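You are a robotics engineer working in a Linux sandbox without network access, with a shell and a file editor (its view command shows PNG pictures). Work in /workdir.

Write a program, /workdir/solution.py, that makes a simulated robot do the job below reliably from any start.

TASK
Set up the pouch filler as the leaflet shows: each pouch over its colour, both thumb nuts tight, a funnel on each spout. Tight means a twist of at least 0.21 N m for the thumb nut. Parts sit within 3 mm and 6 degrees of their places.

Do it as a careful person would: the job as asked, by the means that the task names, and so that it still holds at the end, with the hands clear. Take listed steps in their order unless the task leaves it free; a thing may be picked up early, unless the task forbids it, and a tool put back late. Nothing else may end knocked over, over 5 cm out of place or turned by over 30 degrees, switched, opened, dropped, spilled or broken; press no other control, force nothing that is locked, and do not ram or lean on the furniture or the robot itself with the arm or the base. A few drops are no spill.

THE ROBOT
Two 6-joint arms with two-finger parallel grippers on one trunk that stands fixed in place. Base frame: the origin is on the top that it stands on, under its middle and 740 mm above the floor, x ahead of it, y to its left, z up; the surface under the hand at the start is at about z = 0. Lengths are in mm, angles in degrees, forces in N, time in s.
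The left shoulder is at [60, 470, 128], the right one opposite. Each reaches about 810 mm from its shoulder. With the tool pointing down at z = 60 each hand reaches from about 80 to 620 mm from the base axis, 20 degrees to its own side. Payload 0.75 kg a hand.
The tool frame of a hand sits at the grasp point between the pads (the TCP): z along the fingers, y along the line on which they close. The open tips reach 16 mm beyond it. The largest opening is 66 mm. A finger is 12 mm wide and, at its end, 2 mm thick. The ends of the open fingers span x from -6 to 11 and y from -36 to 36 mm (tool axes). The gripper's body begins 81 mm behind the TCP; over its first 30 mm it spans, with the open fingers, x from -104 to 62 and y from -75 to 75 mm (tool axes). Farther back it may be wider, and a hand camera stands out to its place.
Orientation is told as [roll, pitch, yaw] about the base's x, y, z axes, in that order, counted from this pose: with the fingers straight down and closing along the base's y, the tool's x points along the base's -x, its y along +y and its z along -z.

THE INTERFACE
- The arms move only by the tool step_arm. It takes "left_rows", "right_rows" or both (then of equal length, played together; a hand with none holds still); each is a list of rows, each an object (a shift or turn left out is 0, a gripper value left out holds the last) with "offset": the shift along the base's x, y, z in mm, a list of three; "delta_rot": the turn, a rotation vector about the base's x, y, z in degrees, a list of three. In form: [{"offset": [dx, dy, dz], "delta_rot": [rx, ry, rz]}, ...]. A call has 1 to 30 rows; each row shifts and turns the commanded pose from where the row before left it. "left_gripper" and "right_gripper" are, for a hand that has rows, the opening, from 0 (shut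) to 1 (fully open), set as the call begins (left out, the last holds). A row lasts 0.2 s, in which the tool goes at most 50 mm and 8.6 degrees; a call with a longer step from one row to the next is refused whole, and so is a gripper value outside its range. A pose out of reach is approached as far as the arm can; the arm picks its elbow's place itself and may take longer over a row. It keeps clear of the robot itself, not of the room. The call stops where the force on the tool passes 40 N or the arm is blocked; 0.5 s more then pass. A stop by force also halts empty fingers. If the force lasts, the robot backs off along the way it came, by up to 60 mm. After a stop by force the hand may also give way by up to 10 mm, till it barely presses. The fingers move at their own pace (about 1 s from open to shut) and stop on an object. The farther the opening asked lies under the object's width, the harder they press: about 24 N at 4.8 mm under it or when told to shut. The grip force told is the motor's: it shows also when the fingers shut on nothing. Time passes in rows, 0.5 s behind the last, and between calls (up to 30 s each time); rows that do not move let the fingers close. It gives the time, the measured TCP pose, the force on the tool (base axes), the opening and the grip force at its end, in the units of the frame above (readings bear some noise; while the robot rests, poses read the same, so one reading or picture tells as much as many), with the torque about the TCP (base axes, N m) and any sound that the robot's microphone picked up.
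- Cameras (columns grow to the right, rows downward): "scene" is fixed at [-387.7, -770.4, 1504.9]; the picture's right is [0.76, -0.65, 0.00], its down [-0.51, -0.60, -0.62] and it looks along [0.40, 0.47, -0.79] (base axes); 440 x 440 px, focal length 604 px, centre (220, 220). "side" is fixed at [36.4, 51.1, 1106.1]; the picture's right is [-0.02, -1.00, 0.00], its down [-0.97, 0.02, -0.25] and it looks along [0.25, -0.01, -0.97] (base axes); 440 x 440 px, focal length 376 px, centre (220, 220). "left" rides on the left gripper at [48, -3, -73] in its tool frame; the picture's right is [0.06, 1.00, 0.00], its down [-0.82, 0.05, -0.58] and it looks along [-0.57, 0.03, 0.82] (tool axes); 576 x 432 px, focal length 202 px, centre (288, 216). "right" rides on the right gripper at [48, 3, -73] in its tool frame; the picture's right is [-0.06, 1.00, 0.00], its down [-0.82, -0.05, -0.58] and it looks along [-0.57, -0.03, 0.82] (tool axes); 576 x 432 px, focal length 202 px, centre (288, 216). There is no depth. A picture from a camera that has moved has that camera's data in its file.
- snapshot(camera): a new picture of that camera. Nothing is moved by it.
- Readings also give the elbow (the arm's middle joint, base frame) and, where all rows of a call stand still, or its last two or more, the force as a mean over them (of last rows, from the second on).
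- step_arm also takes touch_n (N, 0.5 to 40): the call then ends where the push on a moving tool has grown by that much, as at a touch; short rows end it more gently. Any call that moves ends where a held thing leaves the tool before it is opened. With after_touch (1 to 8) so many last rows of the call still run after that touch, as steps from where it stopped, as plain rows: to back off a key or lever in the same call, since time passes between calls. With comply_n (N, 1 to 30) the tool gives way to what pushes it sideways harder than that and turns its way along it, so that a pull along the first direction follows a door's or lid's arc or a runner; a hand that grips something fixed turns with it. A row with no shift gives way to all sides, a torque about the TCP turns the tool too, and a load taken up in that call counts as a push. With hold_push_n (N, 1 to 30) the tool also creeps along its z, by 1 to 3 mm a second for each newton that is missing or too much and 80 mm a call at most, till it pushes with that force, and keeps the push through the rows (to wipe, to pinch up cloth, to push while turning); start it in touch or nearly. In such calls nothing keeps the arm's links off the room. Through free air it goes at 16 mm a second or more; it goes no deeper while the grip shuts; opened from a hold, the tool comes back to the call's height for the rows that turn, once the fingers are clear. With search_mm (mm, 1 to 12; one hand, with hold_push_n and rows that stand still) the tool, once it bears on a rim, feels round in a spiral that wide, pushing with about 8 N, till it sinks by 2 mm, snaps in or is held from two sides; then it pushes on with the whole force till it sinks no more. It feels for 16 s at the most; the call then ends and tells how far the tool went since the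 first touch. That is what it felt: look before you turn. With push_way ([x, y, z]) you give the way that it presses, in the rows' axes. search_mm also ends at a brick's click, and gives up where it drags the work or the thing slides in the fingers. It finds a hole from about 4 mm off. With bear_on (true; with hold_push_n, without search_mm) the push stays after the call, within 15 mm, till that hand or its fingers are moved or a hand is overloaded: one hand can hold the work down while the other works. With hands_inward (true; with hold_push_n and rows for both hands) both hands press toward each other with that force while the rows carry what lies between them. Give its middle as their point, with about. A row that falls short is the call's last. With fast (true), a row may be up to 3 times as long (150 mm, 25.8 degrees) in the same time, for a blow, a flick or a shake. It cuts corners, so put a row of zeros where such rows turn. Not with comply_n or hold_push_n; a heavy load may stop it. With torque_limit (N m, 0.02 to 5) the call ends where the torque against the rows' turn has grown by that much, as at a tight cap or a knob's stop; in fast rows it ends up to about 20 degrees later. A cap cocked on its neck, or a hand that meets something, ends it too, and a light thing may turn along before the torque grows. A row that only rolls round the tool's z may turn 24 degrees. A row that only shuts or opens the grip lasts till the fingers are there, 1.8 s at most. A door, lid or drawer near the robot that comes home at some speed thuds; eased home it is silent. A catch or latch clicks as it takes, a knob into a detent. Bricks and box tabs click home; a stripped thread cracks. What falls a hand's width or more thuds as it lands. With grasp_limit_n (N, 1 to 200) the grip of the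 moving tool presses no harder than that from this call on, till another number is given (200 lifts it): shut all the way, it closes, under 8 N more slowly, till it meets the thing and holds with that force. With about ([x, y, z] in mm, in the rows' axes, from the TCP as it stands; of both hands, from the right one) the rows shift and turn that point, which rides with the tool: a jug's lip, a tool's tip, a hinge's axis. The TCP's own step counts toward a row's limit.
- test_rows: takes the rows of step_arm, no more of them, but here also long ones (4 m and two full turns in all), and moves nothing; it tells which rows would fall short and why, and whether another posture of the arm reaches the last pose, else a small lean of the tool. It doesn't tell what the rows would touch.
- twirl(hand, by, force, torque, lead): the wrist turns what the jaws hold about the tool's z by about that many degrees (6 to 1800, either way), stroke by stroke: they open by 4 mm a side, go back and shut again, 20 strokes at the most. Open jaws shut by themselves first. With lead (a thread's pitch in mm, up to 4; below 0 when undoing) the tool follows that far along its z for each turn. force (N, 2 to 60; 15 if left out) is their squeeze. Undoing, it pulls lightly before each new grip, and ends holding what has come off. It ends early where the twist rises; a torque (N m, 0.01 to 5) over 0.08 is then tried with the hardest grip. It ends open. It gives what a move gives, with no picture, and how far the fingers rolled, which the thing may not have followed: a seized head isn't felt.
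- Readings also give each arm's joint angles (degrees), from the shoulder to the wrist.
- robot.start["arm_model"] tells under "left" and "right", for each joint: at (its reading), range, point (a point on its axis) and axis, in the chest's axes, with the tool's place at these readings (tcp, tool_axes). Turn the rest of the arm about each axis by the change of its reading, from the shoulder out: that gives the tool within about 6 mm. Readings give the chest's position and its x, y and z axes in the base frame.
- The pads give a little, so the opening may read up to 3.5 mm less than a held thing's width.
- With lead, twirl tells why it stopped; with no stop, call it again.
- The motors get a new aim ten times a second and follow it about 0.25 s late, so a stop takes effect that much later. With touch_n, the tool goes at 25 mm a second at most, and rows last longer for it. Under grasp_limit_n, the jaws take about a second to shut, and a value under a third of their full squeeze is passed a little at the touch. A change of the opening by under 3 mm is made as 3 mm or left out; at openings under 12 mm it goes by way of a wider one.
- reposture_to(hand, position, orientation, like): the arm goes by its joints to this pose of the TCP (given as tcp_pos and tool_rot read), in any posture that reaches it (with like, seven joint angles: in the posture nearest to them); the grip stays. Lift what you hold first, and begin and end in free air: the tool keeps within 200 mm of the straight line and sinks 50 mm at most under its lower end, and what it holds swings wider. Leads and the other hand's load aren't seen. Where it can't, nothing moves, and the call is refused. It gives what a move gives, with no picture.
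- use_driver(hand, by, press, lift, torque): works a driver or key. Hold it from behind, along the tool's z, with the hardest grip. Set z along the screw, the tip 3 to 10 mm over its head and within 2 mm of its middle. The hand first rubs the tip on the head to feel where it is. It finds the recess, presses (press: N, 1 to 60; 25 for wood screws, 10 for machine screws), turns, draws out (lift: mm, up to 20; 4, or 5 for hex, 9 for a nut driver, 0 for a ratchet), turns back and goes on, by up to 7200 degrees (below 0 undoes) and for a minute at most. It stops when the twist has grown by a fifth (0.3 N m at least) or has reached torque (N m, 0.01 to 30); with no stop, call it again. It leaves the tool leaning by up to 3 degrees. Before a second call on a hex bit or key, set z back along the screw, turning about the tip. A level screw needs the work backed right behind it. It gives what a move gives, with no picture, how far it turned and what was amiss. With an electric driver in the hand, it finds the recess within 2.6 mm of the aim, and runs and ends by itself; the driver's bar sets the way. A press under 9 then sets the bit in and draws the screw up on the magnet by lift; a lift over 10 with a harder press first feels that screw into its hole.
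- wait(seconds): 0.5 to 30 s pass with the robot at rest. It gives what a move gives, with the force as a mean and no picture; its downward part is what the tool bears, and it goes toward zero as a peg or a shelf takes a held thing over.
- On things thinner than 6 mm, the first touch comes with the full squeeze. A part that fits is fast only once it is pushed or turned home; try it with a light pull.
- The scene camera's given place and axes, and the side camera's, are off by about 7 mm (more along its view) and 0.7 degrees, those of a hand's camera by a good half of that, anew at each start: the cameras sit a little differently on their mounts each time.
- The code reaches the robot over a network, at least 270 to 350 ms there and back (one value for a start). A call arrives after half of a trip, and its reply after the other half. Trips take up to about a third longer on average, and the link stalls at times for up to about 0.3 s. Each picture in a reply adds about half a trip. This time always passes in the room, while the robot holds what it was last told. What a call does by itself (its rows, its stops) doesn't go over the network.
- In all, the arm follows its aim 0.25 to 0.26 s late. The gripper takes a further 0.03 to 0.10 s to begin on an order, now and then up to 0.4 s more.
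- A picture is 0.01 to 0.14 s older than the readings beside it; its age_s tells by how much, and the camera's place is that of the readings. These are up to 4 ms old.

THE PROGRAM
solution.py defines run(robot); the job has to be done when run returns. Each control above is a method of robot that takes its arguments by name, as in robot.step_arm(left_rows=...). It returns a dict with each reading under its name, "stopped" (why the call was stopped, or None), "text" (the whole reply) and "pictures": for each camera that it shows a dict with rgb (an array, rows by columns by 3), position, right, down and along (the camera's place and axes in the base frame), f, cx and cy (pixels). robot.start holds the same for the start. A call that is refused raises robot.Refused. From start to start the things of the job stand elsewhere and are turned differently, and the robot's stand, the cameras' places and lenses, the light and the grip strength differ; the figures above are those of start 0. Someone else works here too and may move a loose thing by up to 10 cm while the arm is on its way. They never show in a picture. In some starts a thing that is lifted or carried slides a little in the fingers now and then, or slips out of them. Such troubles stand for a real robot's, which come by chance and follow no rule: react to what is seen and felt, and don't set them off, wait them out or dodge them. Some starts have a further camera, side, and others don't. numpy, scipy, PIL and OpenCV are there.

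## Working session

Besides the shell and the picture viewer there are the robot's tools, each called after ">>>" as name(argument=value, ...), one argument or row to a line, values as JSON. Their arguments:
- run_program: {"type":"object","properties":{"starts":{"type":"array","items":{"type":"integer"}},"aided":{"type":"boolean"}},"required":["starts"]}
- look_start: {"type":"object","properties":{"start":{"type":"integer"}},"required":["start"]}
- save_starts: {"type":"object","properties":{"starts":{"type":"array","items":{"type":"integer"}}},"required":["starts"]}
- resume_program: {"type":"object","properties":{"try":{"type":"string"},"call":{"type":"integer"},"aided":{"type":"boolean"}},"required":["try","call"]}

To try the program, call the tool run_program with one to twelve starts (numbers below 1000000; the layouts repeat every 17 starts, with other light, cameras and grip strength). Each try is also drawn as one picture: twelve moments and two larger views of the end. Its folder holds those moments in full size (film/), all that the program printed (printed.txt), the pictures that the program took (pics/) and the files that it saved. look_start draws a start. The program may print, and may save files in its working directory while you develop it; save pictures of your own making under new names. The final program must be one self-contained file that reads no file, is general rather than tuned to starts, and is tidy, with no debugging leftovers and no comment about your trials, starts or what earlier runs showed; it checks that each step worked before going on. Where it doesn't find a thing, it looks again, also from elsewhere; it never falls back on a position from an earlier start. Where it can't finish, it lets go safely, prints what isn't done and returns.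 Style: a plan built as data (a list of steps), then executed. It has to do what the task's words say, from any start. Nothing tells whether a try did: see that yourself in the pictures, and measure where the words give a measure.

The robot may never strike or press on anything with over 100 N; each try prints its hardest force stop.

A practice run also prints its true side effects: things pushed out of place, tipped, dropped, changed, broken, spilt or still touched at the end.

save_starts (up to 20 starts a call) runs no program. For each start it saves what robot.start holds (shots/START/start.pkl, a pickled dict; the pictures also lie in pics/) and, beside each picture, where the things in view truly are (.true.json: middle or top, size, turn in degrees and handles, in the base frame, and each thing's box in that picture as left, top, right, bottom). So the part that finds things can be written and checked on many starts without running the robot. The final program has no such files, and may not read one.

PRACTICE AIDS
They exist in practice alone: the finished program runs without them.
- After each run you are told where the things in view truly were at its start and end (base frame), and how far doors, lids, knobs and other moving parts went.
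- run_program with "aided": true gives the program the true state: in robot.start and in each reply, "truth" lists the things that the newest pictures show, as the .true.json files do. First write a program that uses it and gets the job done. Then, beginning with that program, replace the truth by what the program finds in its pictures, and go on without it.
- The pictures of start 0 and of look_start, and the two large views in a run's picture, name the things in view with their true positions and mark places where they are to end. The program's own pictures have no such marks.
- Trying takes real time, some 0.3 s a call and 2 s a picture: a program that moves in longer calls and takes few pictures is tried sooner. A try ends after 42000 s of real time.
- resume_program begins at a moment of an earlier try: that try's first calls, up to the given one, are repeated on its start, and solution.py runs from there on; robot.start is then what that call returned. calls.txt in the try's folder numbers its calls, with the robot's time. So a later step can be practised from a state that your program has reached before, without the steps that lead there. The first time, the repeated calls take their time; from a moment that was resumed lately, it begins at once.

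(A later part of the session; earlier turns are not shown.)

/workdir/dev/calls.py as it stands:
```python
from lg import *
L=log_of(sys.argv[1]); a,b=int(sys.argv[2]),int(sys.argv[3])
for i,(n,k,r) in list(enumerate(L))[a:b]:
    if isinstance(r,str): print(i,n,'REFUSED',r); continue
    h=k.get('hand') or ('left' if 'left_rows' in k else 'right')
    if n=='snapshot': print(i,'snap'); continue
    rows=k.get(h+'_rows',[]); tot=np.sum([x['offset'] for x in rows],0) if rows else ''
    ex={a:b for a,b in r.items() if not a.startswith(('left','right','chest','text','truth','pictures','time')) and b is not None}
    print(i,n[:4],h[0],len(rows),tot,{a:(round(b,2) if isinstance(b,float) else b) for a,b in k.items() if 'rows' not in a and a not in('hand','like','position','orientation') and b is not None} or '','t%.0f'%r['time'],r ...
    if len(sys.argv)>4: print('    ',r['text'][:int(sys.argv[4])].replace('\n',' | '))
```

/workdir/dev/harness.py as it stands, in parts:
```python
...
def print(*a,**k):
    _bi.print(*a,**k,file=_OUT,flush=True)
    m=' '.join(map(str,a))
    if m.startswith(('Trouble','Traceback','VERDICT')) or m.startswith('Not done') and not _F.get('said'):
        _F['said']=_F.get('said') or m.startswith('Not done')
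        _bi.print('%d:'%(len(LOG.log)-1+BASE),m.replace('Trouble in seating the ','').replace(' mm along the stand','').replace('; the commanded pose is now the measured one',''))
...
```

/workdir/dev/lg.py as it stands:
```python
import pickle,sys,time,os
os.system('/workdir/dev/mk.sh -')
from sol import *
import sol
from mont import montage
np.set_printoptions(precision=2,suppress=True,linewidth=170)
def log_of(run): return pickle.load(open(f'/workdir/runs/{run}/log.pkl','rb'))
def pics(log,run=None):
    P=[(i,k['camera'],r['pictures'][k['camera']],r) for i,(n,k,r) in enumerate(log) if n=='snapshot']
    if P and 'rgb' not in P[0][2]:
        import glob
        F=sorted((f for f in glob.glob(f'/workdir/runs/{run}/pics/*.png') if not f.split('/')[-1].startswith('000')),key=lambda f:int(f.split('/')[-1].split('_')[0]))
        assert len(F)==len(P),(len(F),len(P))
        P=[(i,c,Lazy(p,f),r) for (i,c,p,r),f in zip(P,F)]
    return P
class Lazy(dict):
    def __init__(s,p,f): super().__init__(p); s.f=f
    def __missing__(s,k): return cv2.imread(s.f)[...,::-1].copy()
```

```bash
cd /workdir/dev; cat o.sh; ./o.sh 039_start240 370 900 | cut -c1-240
```

```text
#!/bin/bash
# o.sh RUN from to : part of out.txt
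awk -v a=$2 -v b=$3 '{n=0; if(match($0,/^ [0-9]+ /)) n=$1; if(match($0,/^cp [0-9]+/)) n=$2; if(n) c=n; if(c>=a && c<=b) print}' /workdir/runs/$1/out.txt | sed 's/  */ /g; s/\[ /[/g; s/ \]/]/g' | cut -c1-${4:-200}
 373 pick bridge s0.95/93 e[-1.2 2. -0.9] y-0.3 t0.5/1 slip [-1.3 1.6 -0.8 -0.3 -0.3 0.1]
Trouble in seating the rack at +0 mm along the stand: stopped in row 19 (right hand): the held thing left the tool; the commanded pose is now the measured one
scene sta[365 -11] rac[281 308] hol[458 288] kal[228 -334] kal[117 -87] car[447 -237] car[405 -328] nut[481 -26] nut[103 14] fun[419 421] fun[165 191] fun[374 193]T70 fun[489 149] bri[207 -181] gauge 
cp 454 RELAY nut right 2.3 [481. -26.] [216. -20.] lean 15>15 tilt 0>0
 460 approach nut s0.97/27 e[-1.5 -1.1 -0.5] y0.0 t0.0/0 slip [0.2 -1.5 -1.3 0.4 -0.1 -0.1]
 462 approach nut s0.97/29 e[-1.6 -0.7 -0.4] y0.0 t0.0/0 slip [0.2 -0.8 -0.6 0. -0. -0.1]
 465 approach nut s0.97/29 e[-1.6 -0.3 -0.4] y0.0 t0.0/0 slip [0.5 -0. -0.3 -0. -0. -0.1]
 gripped 27.7 [-0.2 0.6 -0.4] 33.4
 473 pick nut s0.95/18 e[-1. -1.4 0.5] y0.0 t0.3/0 slip [0.1 -0.9 0.3 -0. -0.1 -0.1]
 477 put_down nut s0.95/18 e[-1.6 1.2 1.2] y0.0 t0.6/1 slip [0.5 0.6 -1. -0. -0. -0.1]
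 487 put_down nut s0.97/29 e[-1.9 0.9 0.3] y0.0 t0.0/0 slip [0.5 0.7 -1.5 0.1 0. -0.1]
cp 488 RELAY nut left 3.4 [106. 17.] [155. 74.] lean 35>35 tilt 0>0
 495 approach nut s0.74/30 e[-0. 1.3 -0.3] y0.0 t0.0/0 slip [-1.1 -1.3 -0.7 -0. -0.2 0.]
 498 approach nut s0.74/29 e[-0.1 1.2 0.1] y0.0 t0.0/0 slip [-0.5 -1.1 0.2 -0.2 0. 0.1]
 501 approach nut s0.69/31 e[-0.2 0.6 0.2] y0.0 t0.0/0 slip [-1. -1.7 0.8 -0.2 -0.1 0.]
 gripped 27.7 [-0.7 -0.8 -0.6] 33.1
 follow nut 0.29>0.77 [2. 0.1 0.4 -0.2 0. 0.4]
 510 pick nut s0.77/21 e[-0.5 0.4 -1.2] y0.0 t0.4/0 slip [-0.9 -1.2 -0.5 -0.1 -0.2 0.]
 follow nut 0.77>0.73 kept
 514 put_down nut s0.77/21 e[0.4 0.6 -0.6] y0.0 t0.4/0 slip [0.1 -0.1 -0. -0. 0.2 0.]
 524 put_down nut s0.77/29 e[1.4 -0.5 -0.4] y0.0 t0.0/0 slip [-0. -0.4 0.1 -0. -0. -0.]
cp 525 STEP rack left 1.2 [279. 308.] [366. -11.] lean 10>10 tilt 0>0
 529 approach rack s0.88/56 e[1.5 -0.2 -1.1] y-0.6 t0.1/0 slip [-1.5 0.1 -0. 0. -0.1 -0.]
 532 approach rack s0.97/32 e[1.7 -0.6 -1.1] y-0.6 t0.1/0 slip [-1.6 0. 0.1 -0. -0.1 -0.1]
 535 approach rack s0.96/25 e[1.8 -0.4 -1.] y-0.6 t0.1/0 slip [-1.4 -0. 0.1 -0. -0. -0.1]
 gripped 16.5 [0.3 1.5 -1.1] 32.9
 542 pick rack s0.88/7 e[4.1 -0.5 -1.2] y-0.5 t0.1/0 slip [0. 0. 0. 0. 0. 0.]
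 follow rack 0.12>0.12 kept
 550 seat stand s0.94/15 e[0. 0. -1.3] y-0.9 t0.1/0 rack s0.12/7 e[-2.8 0.8 -0.8] y-0.8 t0.4/1 slip [0.4 0. -0. 0. -0. 0.1]
 552 seat stand s0.50/1 e[0. 0. -1.3] y-0.9 t0.1/0 rack s0.88/7 e[-3.1 0.8 -1.1] y-0.1 t0.1/0 slip [-0. -0. 0. 0. 0. 0.]
 over [-0.2 0.4 13.] z4 [1.4 -1. 10.3] press [1.1 -0.9 10.8] search [-3.6 -1.4 7.6] end [-3.6 -1.4 7.6 -1.2 -0.4 -0.6]
 follow rack 0.00>0.21 [0.5 -0. -0.7 -0.8 -3. 0.3]
 565 seat stand s0.94/16 e[0. 0. -1.3] y-0.9 t0.1/0 rack s0.22/8 e[-1.1 0.8 -1.9] y-0.4 t3.4/2 slip [0.3 0. -0. 0. -0. 0.2]
 568 seat stand s0.94/17 e[0. 0. -1.3] y-0.9 t0.1/0 rack s0.89/8 e[-1.9 -0.1 -2.4] y0.1 t0.6/4 slip [0.5 0. -0. 0. -0. 0.]
 over [0.8 -0.4 12.] z4 [0.6 -1.2 6.9] press [-0. -0.5 8.2] search [4.2 -6.1 8.4] end [4.2 -6.1 8.4 -1. 0.1 3.2]
 follow rack 0.11>0.80 [-1. -0. -0. 0. -1.1 0.1]
 583 seat stand s0.97/31 e[0. 0. -1.3] y-0.9 t0.1/0 rack s0.80/34 e[-2.2 0.2 -2.9] y0.2 t1.0/5 slip [0.2 0. -0. 0. -0. 0.1]
 586 seat stand s0.94/17 e[0. 0. -1.3] y-0.9 t0.1/0 rack s0.97/34 e[-2.3 0.2 -2.6] y0.0 t0.4/6 slip [-0. -0. 0. 0. 0. 0.]
 over [0.8 -0.5 10.2] z4 [0.2 0. 7.5] press [0.3 -0.2 8.3] search [2.4 -6.9 8.] end [2.4 -6.9 8. -1. -0. 3.5]
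Trouble in seating the rack at +0 mm along the stand: the rack did not go into its seat
 607 put_down rack s0.97/34 e[0.8 0.6 -3.7] y-0.4 t0.4/5 slip [-0.2 -0.1 -0.4 0.1 0.1 0.1]
 617 put_down rack s0.97/33 e[0.9 1.4 -0.1] y-0.9 t0.0/0 slip [-0.9 -0.9 0.9 0.4 0.3 0.1]
scene sta[365 -11] hol[458 287] kal[229 -334] kal[117 -87] car[447 -237] car[405 -328] nut[218 -18] nut[154 74] fun[418 421] fun[165 191] fun[375 193]T71 fun[489 149] bri[203 -166] rac[285 365] gauge 
cp 679 STEP rack left 1.2 [287. 365.] [366. -11.] lean 10>10 tilt 0>0
 684 approach rack s0.98/58 e[2.7 0.4 -0.8] y-0.7 t0.0/0 slip [0.5 -1. 0.2 0.1 0.1 0.1]
 687 approach rack s0.97/31 e[2.3 1.1 -0.8] y-0.8 t0.0/0 slip [0.2 -0.7 0.3 0.3 0.1 0.1]
 690 approach rack s0.96/23 e[1.7 1.4 -0.7] y-0.7 t0.0/0 slip [-0.4 -0.9 0.2 0.4 0.1 0.1]
 gripped 16.5 [-0.2 -0.1 0.2] 33.1
 follow rack 0.62>0.81 [0. -0. 0. 0.1 -0.1 -0.9]
 697 pick rack s0.83/34 e[3.7 0.1 2.] y-0.8 t7.6/0 slip [0.6 -0.6 1.1 0. -0.1 -0.]
 705 seat stand s0.98/53 e[0. 0. -1.3] y-0.9 t0.1/0 rack s0.80/34 e[-0.5 0.6 1.5] y0.3 t0.1/7 slip [0.3 0. -0. 0. -0. 0.2]
 707 seat stand s0.95/18 e[0. 0. -1.3] y-0.9 t0.1/0 rack s0.80/34 e[-0.7 0.3 0.9] y0.1 t0.4/7 slip [0.3 0. -0.1 0. -0. 0.1]
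 over [0.9 0.1 12.4] z6 [1.2 -0.3 12.2] press [1.2 -0.7 13.4] search [-2.7 0.3 12.4] end [-2.7 0.3 12.4 -1.2 -0.8 3.]
 follow rack 0.57>0.81 [0.8 -0.1 -1.2 -1.4 -3.8 -10.3]
 721 seat stand s0.98/52 e[0. 0. -1.3] y-0.9 t0.1/0 rack s0.82/38 e[-0.2 0.3 0.2] y-0.2 t2.0/6 slip [0.2 0. -0. 0. -0. 0.2]
 follow rack 0.79>0.89 kept
 723 seat stand s0.96/25 e[0. 0. -1.3] y-0.9 t0.1/0 rack s0.79/38 e[0.1 0.4 0.3] y-0.9 t1.0/6 slip [-0. -0. 0. 0. 0. 0.]
 over [1.1 -0.4 11.] z4 [0.9 -0.5 10.5] press [0.7 0.2 11.8] search [5.7 -5.7 11.2] end [5.7 -5.7 11.2 -1.9 -0.5 3.7]
 follow rack 0.79>0.89 kept
 737 seat stand s0.98/51 e[0. 0. -1.3] y-0.9 t0.1/0 rack s0.79/38 e[-0.2 0.1 -0.2] y-0.7 t0.6/3 slip [0.3 0. -0. 0. -0. 0.2]
 follow rack 0.79>0.97 [-0.6 0. -0.4 0.4 3.2 0.2]
 739 seat stand s0.97/33 e[0. 0. -1.3] y-0.9 t0.1/0 rack s0.97/36 e[-1.1 -0.1 -0.9] y0.1 t3.0/3 slip [0.4 0. -0.1 0. -0. 0.3]
 over [-0.6 -0.4 13.4] z4 [0.6 0.3 6.9] press [0.6 -0.2 8.3] search [-2. -3.2 7.5] end [-2. -3.2 7.5 -0.9 -0.5 -0.7]
Trouble in seating the rack at +0 mm along the stand: the rack did not go into its seat
 759 put_down rack s0.92/36 e[2.4 -0.1 -2.2] y-0.3 t0.4/0 slip [0.6 -0.6 -1. 0. 0.1 0.1]
 769 put_down rack s0.99/69 e[1.5 0.5 -0.4] y-0.5 t0.0/0 slip [-0.7 -0.9 0.4 0.3 0.1 0.1]
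scene sta[365 -11] hol[458 288] kal[228 -333] kal[117 -87] car[447 -237] car[405 -328] nut[218 -18] nut[154 74] fun[418 421] fun[165 191] fun[375 193]T70 fun[489 149] bri[206 -169]T3 rac[281 364] gaug
cp 832 STEP rack left 1.2 [283. 364.] [366. -11.] lean 10>10 tilt 0>0
 837 approach rack s0.98/58 e[2. 0.7 -1.] y-0.6 t0.0/0 slip [-0.1 -0.6 -0.3 0.3 0.1 0.]
 840 approach rack s0.97/33 e[2.1 0.6 -0.9] y-0.6 t0.0/0 slip [0.5 -0.7 -0. 0.3 0.2 0.1]
 843 approach rack s0.96/24 e[2. 0.6 -1.] y-0.5 t0.0/0 slip [0.1 -0.7 0.2 0.3 0.2 0.1]
 gripped 16.5 [-0.3 -0.3 0.5] 32.9
 follow rack 0.67>0.75 kept
 850 pick rack s0.67/8 e[1.9 0.5 -1.6] y-0.4 t0.1/0 slip [0.4 -0.5 -0.4 0.1 0.1 0.1]
 follow rack 0.22>0.22 kept
 858 seat stand s0.93/14 e[0. 0. -1.3] y-0.9 t0.1/0 rack s0.22/8 e[-1.7 0.4 -0.9] y-0.8 t0.1/0 slip [0.1 0. -0. 0. -0. 0.]
 follow rack 0.78>0.89 kept
 861 seat stand s0.80/4 e[0. 0. -1.3] y-0.9 t0.1/0 rack s0.78/8 e[-1.7 -0.3 -1.] y-0.2 t0.5/0 slip [0.4 0. -0. -0. -0. -0.1]
 over [0.6 0.3 8.3] z4 [0.9 0.4 7.2] press [0.8 -0.4 7.8] search [0.4 -7.2 7.4] end [0.4 -7.2 7.4 -0.9 -0.5 -0.1]
 follow rack 0.11>0.25 kept
 876 seat stand s0.94/15 e[0. 0. -1.3] y-0.9 t0.1/0 rack s0.11/8 e[-1.2 0.2 -1.9] y-1.0 t0.0/2 slip [0.5 0. -0. 0. -0. 0.2]
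 follow rack 0.78>0.89 kept
 879 seat stand s0.88/7 e[0. 0. -1.3] y-0.9 t0.1/0 rack s0.78/8 e[-1.4 0.4 -2.4] y-1.2 t0.3/2 slip [0.2 0. -0. 0. -0. 0.]
 over [0.2 -1. 10.2] z4 [0.3 0.1 6.3] press [0.2 0.1 7.3] search [-2.8 -0.6 6.1] end [-2.8 -0.6 6.1 -0.9 -1. -0.1]
 894 measure stand s0.96/24 e[0. 0. -1.3] y-0.9 t0.1/0 rack s0.77/29 e[2.1 2. -4.6] y0.6 t4.5/5 slip [0.3 -0.8 -1. 0.5 0.1 -0.1]
 result [1. -0.5 6.8 -4.4 0.4 -0.5]
Trouble in seating the rack at +0 mm along the stand: the rack sits off its place
scene hol[458 287] kal[228 -334] kal[117 -87] car[446 -237] car[405 -328] nut[218 -17] nut[155 74] fun[419 421] fun[165 191] fun[375 193]T70 fun[489 149] bri[208 -165] sta[365 -11] rac[363 -13]T5 gaug
```

View /workdir/runs/039_start240/film.png

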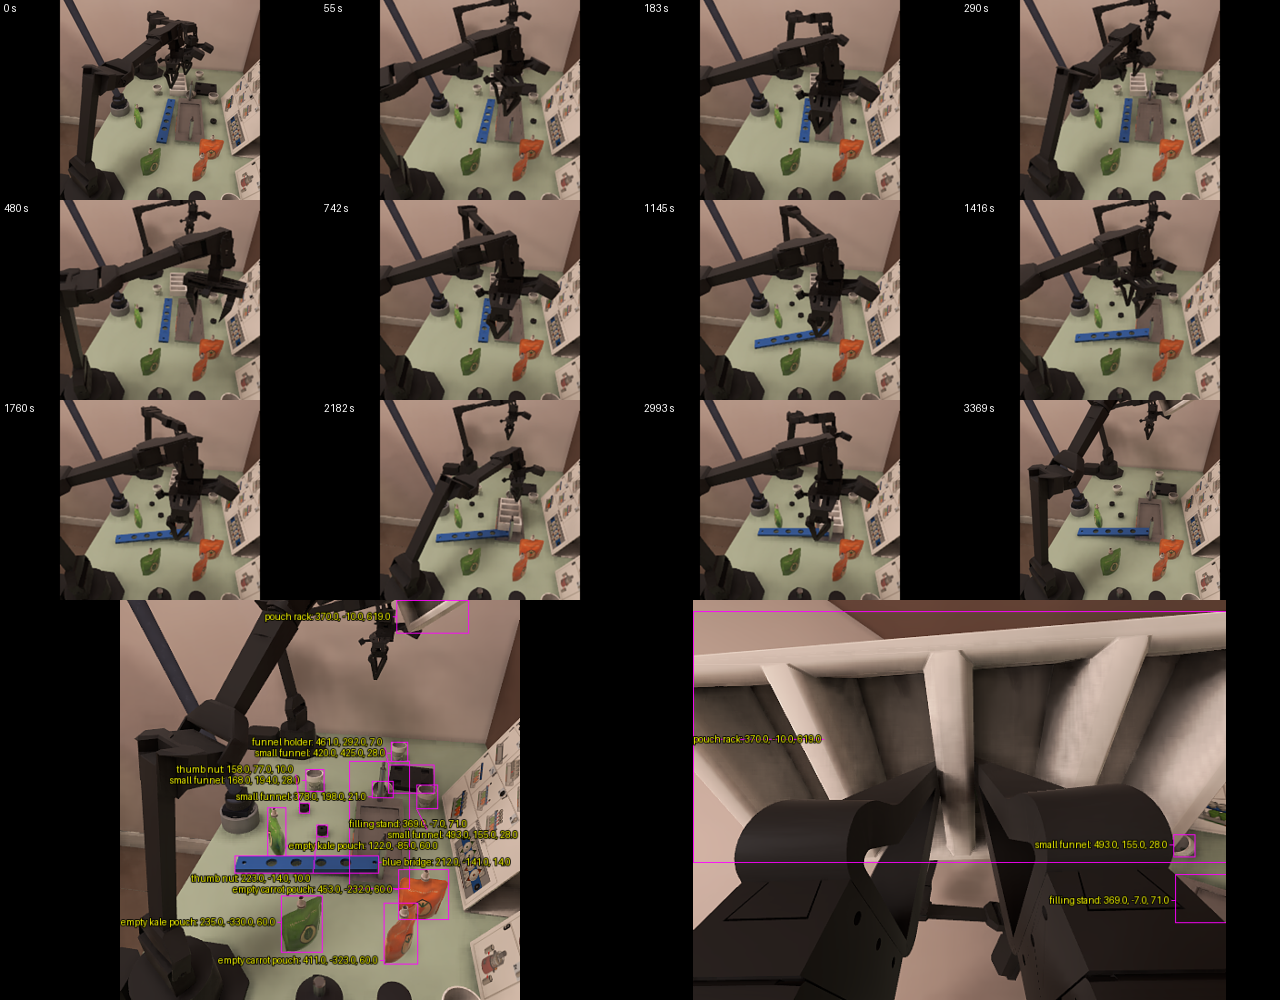

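```bash
cd /workdir/dev; grep -n "^scene" ../runs/039_start240/out.txt | grep -o "bri\[[^]]*\][T0-9]*" | tr '\n' ' '; python3 - <<'EOF'
from lg import *
L=log_of('039_start240'); last=None
for i,(n,k,r) in enumerate(L):
    if isinstance(r,dict):
        for t in r.get('truth') or []:
            if 'bridge' in t['name']:
                v=(t['centre'],t['yaw'],t['tilt'])
                if v!=last and i>370: print(i,v)
                last=v
EOF
sed -n 1,175p src/b_shapes.py
```

```text
bri[252 -27] bri[249 -22] bri[247 -22] bri[245 -23] bri[ 207 -181] bri[ 203 -166] bri[ 206 -169]T3 bri[ 208 -165] bri[ 209 -170] bri[ 206 -152] bri[ 207 -145] 371 ([247.0, -21.0, 11.0], -87.0, 0)
372 ([250.0, -19.0, 61.0], -87.0, 1)
373 ([250.0, -19.0, 62.0], -87.0, 1)
374 ([248.0, -28.0, 83.0], -88.0, 1)
375 ([257.0, -89.0, 197.0], -102.0, 5)
376 ([213.0, -177.0, 14.0], 20.0, 3)
553 ([213.0, -177.0, 19.0], 20.0, 0)
554 ([215.0, -179.0, 19.0], 21.0, 0)
555 ([216.0, -181.0, 19.0], 22.0, 0)
556 ([214.0, -178.0, 22.0], 20.0, 2)
557 ([214.0, -177.0, 22.0], 20.0, 2)
558 ([214.0, -178.0, 22.0], 21.0, 2)
559 ([214.0, -178.0, 20.0], 20.0, 1)
560 ([209.0, -166.0, 21.0], 13.0, 2)
561 ([209.0, -166.0, 20.0], 13.0, 1)
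562 ([209.0, -166.0, 14.0], 13.0, 3)
569 ([209.0, -166.0, 18.0], 13.0, 0)
570 ([209.0, -165.0, 19.0], 13.0, 0)
571 ([210.0, -167.0, 19.0], 14.0, 0)
572 ([210.0, -167.0, 19.0], 15.0, 0)
573 ([209.0, -165.0, 20.0], 13.0, 1)
574 ([209.0, -164.0, 22.0], 13.0, 3)
575 ([209.0, -167.0, 22.0], 14.0, 3)
576 ([209.0, -166.0, 19.0], 14.0, 0)
577 ([210.0, -163.0, 22.0], 13.0, 2)
578 ([210.0, -163.0, 18.0], 13.0, 0)
579 ([210.0, -166.0, 15.0], 14.0, 2)
580 ([210.0, -166.0, 14.0], 14.0, 3)
587 ([210.0, -165.0, 14.0], 14.0, 3)
588 ([211.0, -166.0, 19.0], 14.0, 0)
591 ([211.0, -166.0, 20.0], 14.0, 1)
592 ([211.0, -166.0, 21.0], 14.0, 2)
594 ([210.0, -166.0, 19.0], 14.0, 0)
595 ([209.0, -162.0, 20.0], 12.0, 1)
596 ([209.0, -162.0, 18.0], 12.0, 0)
597 ([210.0, -163.0, 14.0], 13.0, 3)
706 ([209.0, -162.0, 17.0], 12.0, 1)
708 ([210.0, -162.0, 19.0], 12.0, 0)
709 ([210.0, -162.0, 20.0], 12.0, 1)
710 ([210.0, -164.0, 19.0], 13.0, 0)
711 ([210.0, -163.0, 19.0], 13.0, 0)
712 ([210.0, -163.0, 20.0], 13.0, 1)
713 ([209.0, -162.0, 20.0], 12.0, 1)
715 ([209.0, -162.0, 18.0], 12.0, 1)
716 ([213.0, -173.0, 21.0], 18.0, 2)
717 ([213.0, -173.0, 18.0], 18.0, 1)
718 ([212.0, -172.0, 14.0], 18.0, 3)
722 ([212.0, -171.0, 15.0], 17.0, 2)
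724 ([212.0, -171.0, 19.0], 17.0, 0)
725 ([212.0, -171.0, 19.0], 16.0, 0)
726 ([212.0, -170.0, 20.0], 16.0, 1)
727 ([212.0, -169.0, 20.0], 16.0, 1)
728 ([212.0, -169.0, 21.0], 16.0, 2)
729 ([212.0, -171.0, 21.0], 17.0, 1)
730 ([212.0, -171.0, 18.0], 17.0, 0)
731 ([211.0, -166.0, 20.0], 14.0, 1)
732 ([211.0, -166.0, 17.0], 14.0, 1)
733 ([211.0, -166.0, 14.0], 14.0, 3)
740 ([211.0, -166.0, 18.0], 14.0, 0)
741 ([211.0, -167.0, 19.0], 14.0, 0)
742 ([211.0, -167.0, 16.0], 14.0, 2)
743 ([211.0, -166.0, 16.0], 14.0, 2)
744 ([212.0, -168.0, 20.0], 15.0, 1)
745 ([212.0, -167.0, 23.0], 14.0, 4)
746 ([212.0, -166.0, 23.0], 14.0, 4)
747 ([212.0, -167.0, 23.0], 14.0, 4)
748 ([211.0, -166.0, 19.0], 14.0, 0)
749 ([212.0, -165.0, 21.0], 14.0, 2)
750 ([212.0, -165.0, 19.0], 14.0, 0)
751 ([212.0, -165.0, 14.0], 14.0, 3)
752 ([212.0, -166.0, 14.0], 14.0, 3)
862 ([212.0, -165.0, 19.0], 14.0, 0)
864 ([213.0, -166.0, 21.0], 14.0, 2)
866 ([213.0, -165.0, 23.0], 14.0, 3)
868 ([213.0, -165.0, 22.0], 14.0, 3)
870 ([212.0, -165.0, 20.0], 13.0, 1)
871 ([213.0, -164.0, 23.0], 13.0, 4)
872 ([213.0, -164.0, 21.0], 13.0, 2)
873 ([213.0, -165.0, 14.0], 13.0, 3)
880 ([213.0, -165.0, 15.0], 13.0, 2)
881 ([213.0, -165.0, 17.0], 13.0, 1)
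882 ([213.0, -165.0, 21.0], 14.0, 2)
885 ([213.0, -164.0, 23.0], 13.0, 4)
886 ([214.0, -165.0, 23.0], 14.0, 4)
887 ([213.0, -164.0, 20.0], 13.0, 1)
888 ([214.0, -162.0, 21.0], 13.0, 2)
889 ([214.0, -162.0, 20.0], 13.0, 1)
890 ([214.0, -162.0, 14.0], 13.0, 3)
988 ([213.0, -162.0, 14.0], 13.0, 3)
997 ([213.0, -161.0, 19.0], 12.0, 0)
999 ([213.0, -161.0, 21.0], 12.0, 2)
1000 ([213.0, -161.0, 19.0], 12.0, 0)
1002 ([213.0, -162.0, 19.0], 12.0, 0)
1003 ([214.0, -162.0, 21.0], 13.0, 2)
1007 ([216.0, -169.0, 22.0], 18.0, 2)
1009 ([216.0, -169.0, 14.0], 17.0, 3)
1014 ([216.0, -169.0, 14.0], 18.0, 3)
1016 ([215.0, -168.0, 17.0], 17.0, 1)
1017 ([215.0, -168.0, 19.0], 17.0, 0)
1019 ([215.0, -167.0, 20.0], 17.0, 1)
1020 ([215.0, -167.0, 21.0], 17.0, 2)
1021 ([215.0, -167.0, 22.0], 16.0, 2)
1022 ([214.0, -165.0, 24.0], 15.0, 4)
1023 ([213.0, -164.0, 23.0], 15.0, 3)
1025 ([215.0, -168.0, 19.0], 18.0, 0)
1026 ([215.0, -167.0, 21.0], 18.0, 1)
1027 ([215.0, -167.0, 14.0], 18.0, 3)
1124 ([215.0, -168.0, 14.0], 18.0, 3)
1132 ([214.0, -166.0, 14.0], 17.0, 3)
1134 ([215.0, -166.0, 19.0], 17.0, 0)
1136 ([215.0, -166.0, 20.0], 17.0, 1)
1137 ([215.0, -167.0, 20.0], 17.0, 0)
1138 ([215.0, -166.0, 19.0], 17.0, 0)
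1139 ([215.0, -166.0, 21.0], 17.0, 1)
1140 ([214.0, -166.0, 21.0], 17.0, 1)
1141 ([214.0, -166.0, 19.0], 17.0, 0)
1142 ([210.0, -150.0, 22.0], 8.0, 3)
1143 ([210.0, -150.0, 17.0], 8.0, 1)
1144 ([210.0, -151.0, 14.0], 8.0, 3)
1151 ([210.0, -150.0, 19.0], 8.0, 0)
1152 ([210.0, -150.0, 18.0], 8.0, 0)
1153 ([210.0, -150.0, 16.0], 8.0, 2)
1154 ([210.0, -150.0, 20.0], 8.0, 1)
1156 ([210.0, -150.0, 22.0], 8.0, 3)
1157 ([210.0, -149.0, 23.0], 8.0, 3)
1159 ([210.0, -150.0, 19.0], 8.0, 0)
1160 ([213.0, -155.0, 19.0], 11.0, 0)
1161 ([212.0, -155.0, 17.0], 11.0, 1)
1162 ([212.0, -154.0, 14.0], 10.0, 3)
1166 ([212.0, -153.0, 14.0], 10.0, 3)
1168 ([213.0, -155.0, 19.0], 11.0, 0)
1169 ([213.0, -155.0, 17.0], 11.0, 1)
1170 ([213.0, -155.0, 19.0], 11.0, 0)
1171 ([212.0, -154.0, 22.0], 10.0, 2)
1172 ([212.0, -154.0, 22.0], 10.0, 3)
1173 ([213.0, -153.0, 23.0], 10.0, 4)
1174 ([213.0, -154.0, 23.0], 10.0, 4)
1175 ([212.0, -154.0, 19.0], 10.0, 0)
1176 ([212.0, -149.0, 21.0], 8.0, 2)
1177 ([212.0, -149.0, 19.0], 8.0, 0)
1178 ([212.0, -149.0, 14.0], 8.0, 3)
1286 ([212.0, -148.0, 14.0], 8.0, 3)
1288 ([212.0, -148.0, 19.0], 8.0, 0)
1289 ([212.0, -148.0, 20.0], 8.0, 1)
1291 ([212.0, -149.0, 21.0], 8.0, 2)
1293 ([212.0, -148.0, 22.0], 8.0, 3)
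1295 ([212.0, -149.0, 23.0], 8.0, 3)
1296 ([212.0, -149.0, 19.0], 8.0, 0)
1297 ([213.0, -146.0, 23.0], 7.0, 4)
1298 ([212.0, -147.0, 19.0], 7.0, 0)
1299 ([213.0, -148.0, 14.0], 8.0, 3)
1306 ([212.0, -147.0, 16.0], 7.0, 2)
1307 ([213.0, -149.0, 19.0], 9.0, 0)
1308 ([213.0, -148.0, 21.0], 8.0, 2)
1310 ([213.0, -146.0, 23.0], 7.0, 4)
1312 ([212.0, -146.0, 20.0], 7.0, 1)
1313 ([214.0, -144.0, 23.0], 6.0, 4)
1314 ([214.0, -144.0, 20.0], 6.0, 1)
1315 ([213.0, -145.0, 15.0], 6.0, 2)
1316 ([214.0, -146.0, 14.0], 7.0, 3)
1321 ([213.0, -145.0, 14.0], 7.0, 3)
1322 ([213.0, -145.0, 14.0], 6.0, 3)
1323 ([213.0, -145.0, 17.0], 7.0, 1)
1324 ([214.0, -145.0, 20.0], 6.0, 1)
1325 ([214.0, -145.0, 20.0], 7.0, 1)
1326 ([214.0, -145.0, 23.0], 7.0, 4)
1328 ([214.0, -144.0, 23.0], 6.0, 4)
1329 ([213.0, -144.0, 21.0], 6.0, 2)
1330 ([214.0, -141.0, 23.0], 5.0, 4)
1331 ([214.0, -142.0, 19.0], 5.0, 0)
1332 ([213.0, -142.0, 14.0], 5.0, 3)
1445 ([213.0, -142.0, 19.0], 5.0, 0)
1446 ([213.0, -142.0, 20.0], 5.0, 1)
1448 ([213.0, -142.0, 21.0], 5.0, 2)
1451 ([213.0, -142.0, 20.0], 5.0, 1)
1453 ([213.0, -141.0, 20.0], 5.0, 1)
1455 ([212.0, -140.0, 14.0], 5.0, 3)
1462 ([212.0, -140.0, 18.0], 5.0, 1)
1463 ([212.0, -140.0, 18.0], 5.0, 0)
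1464 ([212.0, -140.0, 19.0], 5.0, 0)
1466 ([212.0, -140.0, 20.0], 5.0, 1)
1467 ([212.0, -140.0, 22.0], 5.0, 3)
1468 ([213.0, -140.0, 22.0], 4.0, 3)
1469 ([212.0, -139.0, 22.0], 4.0, 3)
1471 ([217.0, -151.0, 23.0], 12.0, 4)
1473 ([216.0, -150.0, 14.0], 11.0, 3)
1480 ([216.0, -150.0, 19.0], 11.0, 0)
1481 ([216.0, -150.0, 20.0], 11.0, 1)
1482 ([216.0, -150.0, 21.0], 11.0, 2)
1483 ([215.0, -147.0, 22.0], 9.0, 3)
1484 ([215.0, -147.0, 23.0], 9.0, 3)
1485 ([215.0, -147.0, 24.0], 9.0, 4)
1486 ([215.0, -146.0, 24.0], 9.0, 4)
1487 ([215.0, -146.0, 23.0], 9.0, 4)
1488 ([213.0, -142.0, 23.0], 7.0, 3)
1489 ([212.0, -142.0, 23.0], 7.0, 3)
1490 ([212.0, -141.0, 14.0], 6.0, 3)


# --------------------------------------------------------------------------- shapes

def block(length, width, low, high, x=0.0, y=0.0):
    return np.array(list(itertools.product(
        (x - length / 2, x + length / 2), (y - width / 2, y + width / 2), (low, high))))


def circle(radius, z, x=0.0, y=0.0, sides=24):
    angle = np.arange(sides) * 2 * np.pi / sides
    return np.c_[x + radius * np.cos(angle), y + radius * np.sin(angle), np.full(sides, z)]


def lathe(*profile, **where):
    """The corners of a round piece whose profile is given as (radius, z) pairs."""
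    return np.concatenate([circle(radius, z, **where) for radius, z in profile])


def rim(radius, z, x, sides):
    """Edge samples of the upper rim of a round hole."""
    out, up = circle(1, 0, sides=sides), np.tile(UP, (sides, 1))
    stretch = np.cross(up, out) * 2 * np.pi * radius / sides
    return np.stack([circle(radius, z, x, sides=sides), stretch, -out, up], 1)


def edge_samples(hull, spacing=5.0):
    """Points on a convex piece's edges, each with its stretch of edge and both face normals."""
    samples = []
    normals = hull.equations[:, :3]
    for face, corners in enumerate(hull.simplices):
        for corner, other in enumerate(hull.neighbors[face]):
            if other > face and normals[face] @ normals[other] < 0.99999:
                start, end = hull.points[np.delete(corners, corner)]
                count = int(norm(end - start) / spacing) + 1
                step = (end - start) / count
                samples += [(start + step * (k + 0.5), step, normals[face], normals[other])
                            for k in range(count)]
    return np.array(samples)


class Shape:
    """A union of convex pieces, each of one colour, standing on z = 0.

    Only those edges of the pieces that `trusted` picks are looked for in pictures; the real
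    outline is within rough of them. rests are the poses in which it may lie about. Turned
    by period about z, it looks the same.
    """

    def __init__(self, *pieces, holes=(), trusted=None, rests=(np.eye(4),), period=180, rough=1.0):
        self.colour, self.rests = pieces[0][0].replace("white", "pale"), rests
        self.period, self.rough = period, rough
        hulls = [ConvexHull(corners) for _, corners in pieces]
        planes = [np.unique(hull.equations.round(5), axis=0) for hull in hulls]
        self.planes = np.concatenate(planes)
        self.firsts = np.cumsum([0] + [len(p) for p in planes[:-1]])
        self.piece_colours = np.array([colour for colour, _ in pieces])
        self.pieces = [corners for _, corners in pieces]
        self.corners = np.concatenate(self.pieces)
        self.feet = self.corners[self.corners[:, Z] < 1]
        self.middle = (self.corners.min(0) + self.corners.max(0)) / 2
        self.centre = (self.pieces[0].min(0) + self.pieces[0].max(0)) / 2
        self.radius = norm(self.corners - self.middle, axis=1).max()
        self.long = self.radius > 100
        samples = [edge_samples(hull) for hull in hulls]
        skin = np.concatenate([self.corners] + [s[:, 0] for s in samples])
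        self.skin = skin[np.unique(skin // 14, axis=0, return_index=True)[1]]
        if trusted:
            samples = [s[trusted(*s[:, 0].T)] for s in samples]
        self.samples = np.concatenate(samples + list(holes))
        counts = [len(s) for s in samples] + [len(h) for h in holes]
        self.colours = np.repeat(list(self.piece_colours) + [self.colour] * len(holes), counts)
        self.in_hole = np.repeat([False] * len(samples) + [True] * len(holes), counts)

    def headings(self, rest, step):
        """The ways, step degrees apart, in which it can be turned about the vertical in this rest."""
        return spin(Z, np.arange(0, 360 if tilt_of(rest) > 1 else self.period or 1, step)) @ rest

    def distance(self, points):
        """How far the points are outside the shape, at least."""
        heights = points @ self.planes[:, :3].T + self.planes[:, 3]
        return np.maximum.reduceat(heights, self.firsts, axis=-1).min(-1)

    def hides(self, eye, points, margin, colours=None):
        """Which points lie behind the shape, or before a piece of it that has their colour."""
        start = self.planes[:, :3] @ eye + self.planes[:, 3] - margin
        rate = (points - eye) @ self.planes[:, :3].T + 1e-9
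        enter = np.maximum.reduceat(np.where(rate < 0, -start / rate, 0), self.firsts, axis=1)
        leave = np.minimum.reduceat(np.where(rate > 0, -start / rate, 99), self.firsts, axis=1)
        counts = enter < 1
        if colours is not None:
            counts |= colours[:, None] == self.piece_colours
        return ((np.maximum(enter, 0) < leave) & counts).any(1)


def lying(turn, corners):
    """The pose in which a shape, turned like this, rests on the table."""
    return shift(z=-carry(turn, corners)[:, 2].min()) @ turn


def pouch_shape(colour):
    along = np.sin(np.linspace(0, 2 * np.pi, 16, endpoint=False))
    along = np.arcsin(along) / (np.pi / 2)
    across = np.where(abs(np.arange(16) - 8) < 4, -1, 1) * (1 - along**2)
    sections = ((0, 37.8, 15), (25, 40.6, 18.7), (55, 43.4, 13.5), (80, 44.9, 4.9), (98, 43, 1.3))
    body = np.concatenate([np.c_[half_width * along, half_depth * across, np.full(16, z)]
                           for z, half_width, half_depth in sections])
    body = carry(spin(Z, -0.8), body)
    return Shape((colour, body), ("pale", lathe((7.9, 101.6), (7.9, 106.4), sides=16)),
                 ("pale", lathe((4.55, 106.4), (4.55, 118.1), sides=16)),
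                 rests=(np.eye(4), lying(spin(X, 98), body)), rough=2.2)


def finger_shape(sign):
    """A finger in the tool frame, with its gripping face at y = 0."""
    blade = np.array([(9, 0.3, 16.7), (-1.3, 0, 15.9), (-1.3, 2, 15.9), (-27.6, 7.3, -57),
                      (9.4, 38, -37), (-22, 30, -57)])
    pieces = blade, block(50, 66, -68, -41, y=41), np.r_[blade[[0, 3, 4]], [(22, 8, -46)]]
    return Shape(*[("dark", piece * (1, sign, 1)) for piece in pieces],
                 trusted=lambda x, y, z: (z > -25) & (abs(y) < 14))


POST_X, POST_SHOULDER, POST_TOP, DECK = 150.0, 119.3, 141.0, 14.0
SLOTS_X = 57.0 * np.array([-1.5, -0.5, 0.5, 1.5])
BRIDGE_THICK = 10.0

STAND = Shape(
    ("pale", block(334.9, 130.1, 0, DECK)),
    *[("pale", lathe((radius, low), (radius, high), x=x, sides=12)) for x in (-POST_X, POST_X)
      for radius, low, high in ((8, DECK, POST_SHOULDER), (3.9, POST_SHOULDER, 140.4))],
    trusted=lambda x, y, z: (z > 110) | (z > DECK - 0.01) & ((abs(x) > 165) | (abs(y) > 60)))
RACK = Shape(("white", block(235.7, 103, 0, 40.3)), trusted=lambda x, y, z: z > 25)
BRIDGE = Shape(("blue", block(336.3, 44, 0, BRIDGE_THICK)), trusted=lambda x, y, z: z > 1,
               holes=[rim(12.65, BRIDGE_THICK, x, 16) for x in SLOTS_X]
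               + [rim(5.1, BRIDGE_THICK, x, 8) for x in (-POST_X, POST_X)])
KNOB = lathe((15.2, 6), (15.2, 19.2), sides=8)
NUT = Shape(("dark", KNOB), ("brass", lathe((9, 0), (9, 6), sides=8)), period=45,
            trusted=lambda x, y, z: (np.hypot(x, y) > 12) | (z < 1),
            rests=(np.eye(4), lying(spin(Y, 90) @ spin(Z, 22.5), KNOB), lying(spin(Y, 180), KNOB)))
FUNNEL_PIECES = [lathe((26.3, 56.3), (26.3, 40), (13.5, 18)), lathe((15.8, 9.5), (15.8, 17)),
                 lathe((10.5, 0), (10.5, 18))]
FUNNEL = Shape(*[("pale", piece) for piece in FUNNEL_PIECES], period=0,
               rests=(np.eye(4), lying(spin(Y, 72), np.concatenate(FUNNEL_PIECES))))
POUCHES = {colour: pouch_shape(colour) for colour in ("kale", "carrot")}
HOLDER = Shape(("dark", block(134.7, 134.7, 0, 13.7)), trusted=lambda x, y, z: z > 13, period=90)
FINGERS = {sign: finger_shape(sign) for sign in (-1, 1)}
PAD = np.array([3.8, 0.0, 12.3])


class Thing:
    """A shape with a pose: in the base frame, or in the tool frame of the arm that bears it."""

    def __init__(self, name, shape, pose, bearer=None):
        self.name, self.shape, self.pose, self.bearer = name, shape, pose, bearer
        self.error = np.zeros(6)

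    @property
    def middle(self):
        return carry(self.pose, self.shape.middle[None])[0]

    def top_over(self, points):
        """The points of its upper side above or below these, and of the table where it has none."""
        columns = points[:, None] * (1, 1, 0) + np.outer(np.arange(self.middle[Z] + 60, 0, -1), UP)
        inside = self.shape.distance(carry(inv(self.pose), columns)) < 0
        return columns[np.arange(len(points)), np.where(inside.any(1), inside.argmax(1), -1)]

    @property
    def pivot(self):
        """The frame in which its pose is in doubt: upright at its origin, or along it at the pads."""
        if self.bearer:
            return shift(*PAD) @ spin(Y, np.degrees(np.arctan2(self.pose[0, 2], self.pose[2, 2])))
        return shift(*self.pose[:3, 3])
```

```bash
cd /workdir/dev; ./o.sh 039_start240 1400 1500 260 | tail -32 | cut -c1-330; echo; ./o.sh 039_start241 290 500 300 | cut -c1-300; python3 calls.py 039_start241 488 501 | cut -c1-250
```

```text
 over [-0.1 0.8 11.6] z4 [1. 1.1 8.3] press [-0.1 -1.6 8.8] search [0.5 3. 7.] end [0.5 3. 7. 0.5 -0.5 0.5]
 follow rack 0.77>0.86 kept
 1476 seat stand s0.98/64 e[0. 0. -1.4] y-0.8 t0.0/0 rack s0.77/42 e[0.2 0.5 -1.2] y-0.8 t0.4/2 slip [0.5 1.3 -0.1 0. -0. -0.]
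 1479 seat stand s0.98/48 e[0. 0. -1.4] y-0.8 t0.0/0 rack s0.81/42 e[-0.8 0.6 -1.3] y-0.8 t0.5/1 slip [0.3 0.9 0.6 0. -0.1 -0.]
 over [0.2 -0.3 9.6] z4 [0.6 0.1 7.3] press [0.6 0.2 7.5] search [0.4 -6.8 7.2] end [0.4 -6.8 7.2 0. -0.3 0.3]
Trouble in seating the rack at +0 mm along the stand: the rack did not go into its seat
Trouble in seating the rack at +0 mm along the stand: no place to set the rack down was found
Trouble in seating the rack at +0 mm along the stand: no place to set the rack down was found
Trouble in seating the rack at +0 mm along the stand: no place to set the rack down was found
Trouble in seating the rack at +0 mm along the stand: no place to set the rack down was found
Trouble in seating the rack at +0 mm along the stand: no place to set the rack down was found
Trouble in seating the rack at +0 mm along the stand: no place to set the rack down was found
Trouble in seating the rack at +0 mm along the stand: no place to set the rack down was found
Trouble in clearing the hands: no place to set the rack down was found
Trouble in clearing the hands: no place to set the rack down was found
Trouble in clearing the hands: no place to set the rack down was found
Not done: seating the rack at +0 mm along the stand
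Not done: seating the kale at +86 mm along the stand
Not done: seating the kale at +28 mm along the stand
Not done: seating the carrot at -28 mm along the stand
Not done: seating the carrot at -86 mm along the stand
Not done: seating the bridge at +0 mm along the stand
Not done: seating the nut at +150 mm along the stand
Not done: tightening the nut at +150 mm along the stand
Not done: seating the nut at -150 mm along the stand
Not done: tightening the nut at -150 mm along the stand
Not done: seating the funnel at -86 mm along the stand
Not done: seating the funnel at -28 mm along the stand
Not done: seating the funnel at +28 mm along the stand
Not done: seating the funnel at +86 mm along the stand
Not done: checking the finished filler
VERDICT r591.0y53t88 b233.9y-86t3 p250.4y-60 f258.8 p274.5y45 f370.7 p234.1y53 f174.8t72 p161.8y3 f190.7 n251.6 n244.8 cpu 451

 293 approach kale s0.84/81 e[0.7 -1.2 -0.3] y-0.1 t0.0/0 slip [-0.8 -0.5 -0.5 -0. -0.1 0.]
 295 approach kale s0.90/89 e[0.9 -1.2 -0.] y0.2 t0.0/0 slip [-0.8 -0.7 0.3 -0.1 0. 0.1]
 298 approach kale s0.92/93 e[0.8 -1. 0.] y0.2 t0.0/0 slip [-0.8 -0.5 -0.3 -0.1 -0.1 0.]
 gripped 11.2 [-0.5 0.4 -2.1] 9.3
 305 pick kale s0.15/82 e[0.7 0. 0.8] y1.1 t0.3/1 slip [-0.6 -0.4 -0.6 -0. -0. 0.1]
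Trouble in seating the kale at +28 mm along the stand: INJECTED drop of kale at [124. -266. 58.]
scene bri[119 140] sta[355 -12] hol[431 263] car[466 -91] car[299 -308] nut[215 -52] nut[142 -83] fun[388 222] fun[475 125] fun[524 398] fun[380 437] kal[-12 -324]T99 gauge [1.5 3.1]
cp 378 STEP kale right 3.6 [-68. -334.] [355. 8.] lean 39>60 tilt 99>0
 383 approach kale s0.88/87 e[-1.8 -1.3 0.6] y0.1 t99.6/100 slip [0.3 -0.1 -0.2 -0. 0. -0.]
 386 approach kale s0.88/90 e[-1.9 -1.4 0.7] y0.0 t99.5/100 slip [0. 0. -0. -0. 0. 0.]
 389 approach kale s0.85/93 e[-2. -1.2 0.9] y-0.0 t99.3/100 slip [0. -0. -0. 0. 0. -0.]
Trouble in seating the kale at +28 mm along the stand: the fingers did not get around the kale
 survey bridge [117. 142. 4.] 0.53/1045
Traceback 6, in search
 views = views + self.views_of(origin)
 ~~~~~~~~~~~~~^^^^^^^^
 File "solution.py", line 1400, in views_of
 self.travel(arm, joints, 66)
 ~~~~~~~~~~~^^^^^^^^^^^^^^^^^
 File "solution.py", line 1359, in travel
 self.park()
 ~~~~~~~~~^^
 File "solution.py", line 1373, in park
 self.travel(self.busy, station(self.busy, PARK))
 ~~~~~~~~~~~^^^^^^^^^^^^^^^^^^^^^^^^^^^^^^^^^^^^^
 File "solution.py", line 1364, in travel
 way = self.planner.route(arm, arm.joints, joints, hand)
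 File "solution.py", line 1091, in route
 totals, after = dijkstra(costs, indices=1, return_predecessors=True, directed=False)
 ~~~~~~~~^^^^^^^^^^^^^^^^^^^^^^^^^^^^^^^^^^^^^^^^^^^^^^^^^^^^^^^^^^^^
 File "scipy/sparse/csgraph/_shortest_path.pyx", line 634, in scipy.sparse.csgraph._shortest_path.dijkstra
ValueError: indices out of range 0...N

VERDICT r0.0 b304.6y45 p434.8y-79t100 f383.7 p2.1y2 f385.9 p217.2y83 f191.8 p111.8y87 f178.0 n220.4 n260.7 cpu 463
488 snap
489 step r 17 [-230.24  308.29  130.78] {'right_gripper': 1.0} t1180 [-98.7, -7.5, 327.1] [-1.0, -3.1, 3.8] w 65.5 0.1 
490 step r 15 [ 108.63 -226.3  -104.17] {'right_gripper': 1.0} t1182 [-98.6, -7.6, 327.1] [-1.4, -4.2, 3.6] w 65.5 0.1 
491 snap
492 step r 15 [-122.13  239.35  112.04] {'right_gripper': 1.0} t1183 [-98.5, -7.6, 327.1] [-2.7, -2.8, 4.0] w 65.5 0.0 
493 step r 8 [ 70.54 -98.75   5.61] {'right_gripper': 1.0} t1184 [-98.4, -7.6, 327.1] [-1.5, -2.3, 3.8] w 65.5 0.1 
494 step r 25 [ 104.2  -176.29 -113.22] {'right_gripper': 1.0} t1185 [-98.4, -7.4, 327.1] [-1.1, -1.4, 4.3] w 65.5 0.1 
495 snap
496 step r 29 [-198.07  273.3    91.61] {'right_gripper': 1.0} t1217 [-95.5, -6.8, 326.7] [-0.2, -1.4, 0.2] w 65.5 0.1 
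497 step r 25 [ -43.26 -187.97 -135.67] {'right_gripper': 1.0} t1218 [-94.9, -6.7, 325.9] [0.0, -0.6, 0.0] w 65.5 0.0 
498 step r 30 [ 394.01 -372.75  -13.25] {'right_gripper': 1.0} t1219 [-94.9, -6.7, 325.9] [0.8, -0.9, 0.2] w 65.5 0.0 
499 step r 27 [-241.69  182.66    6.93] {'right_gripper': 1.0} t1221 [-149.8, -38.6, 326.9] [1.7, -2.5, -0.4] w 65.5 0.1 
500 snap
```

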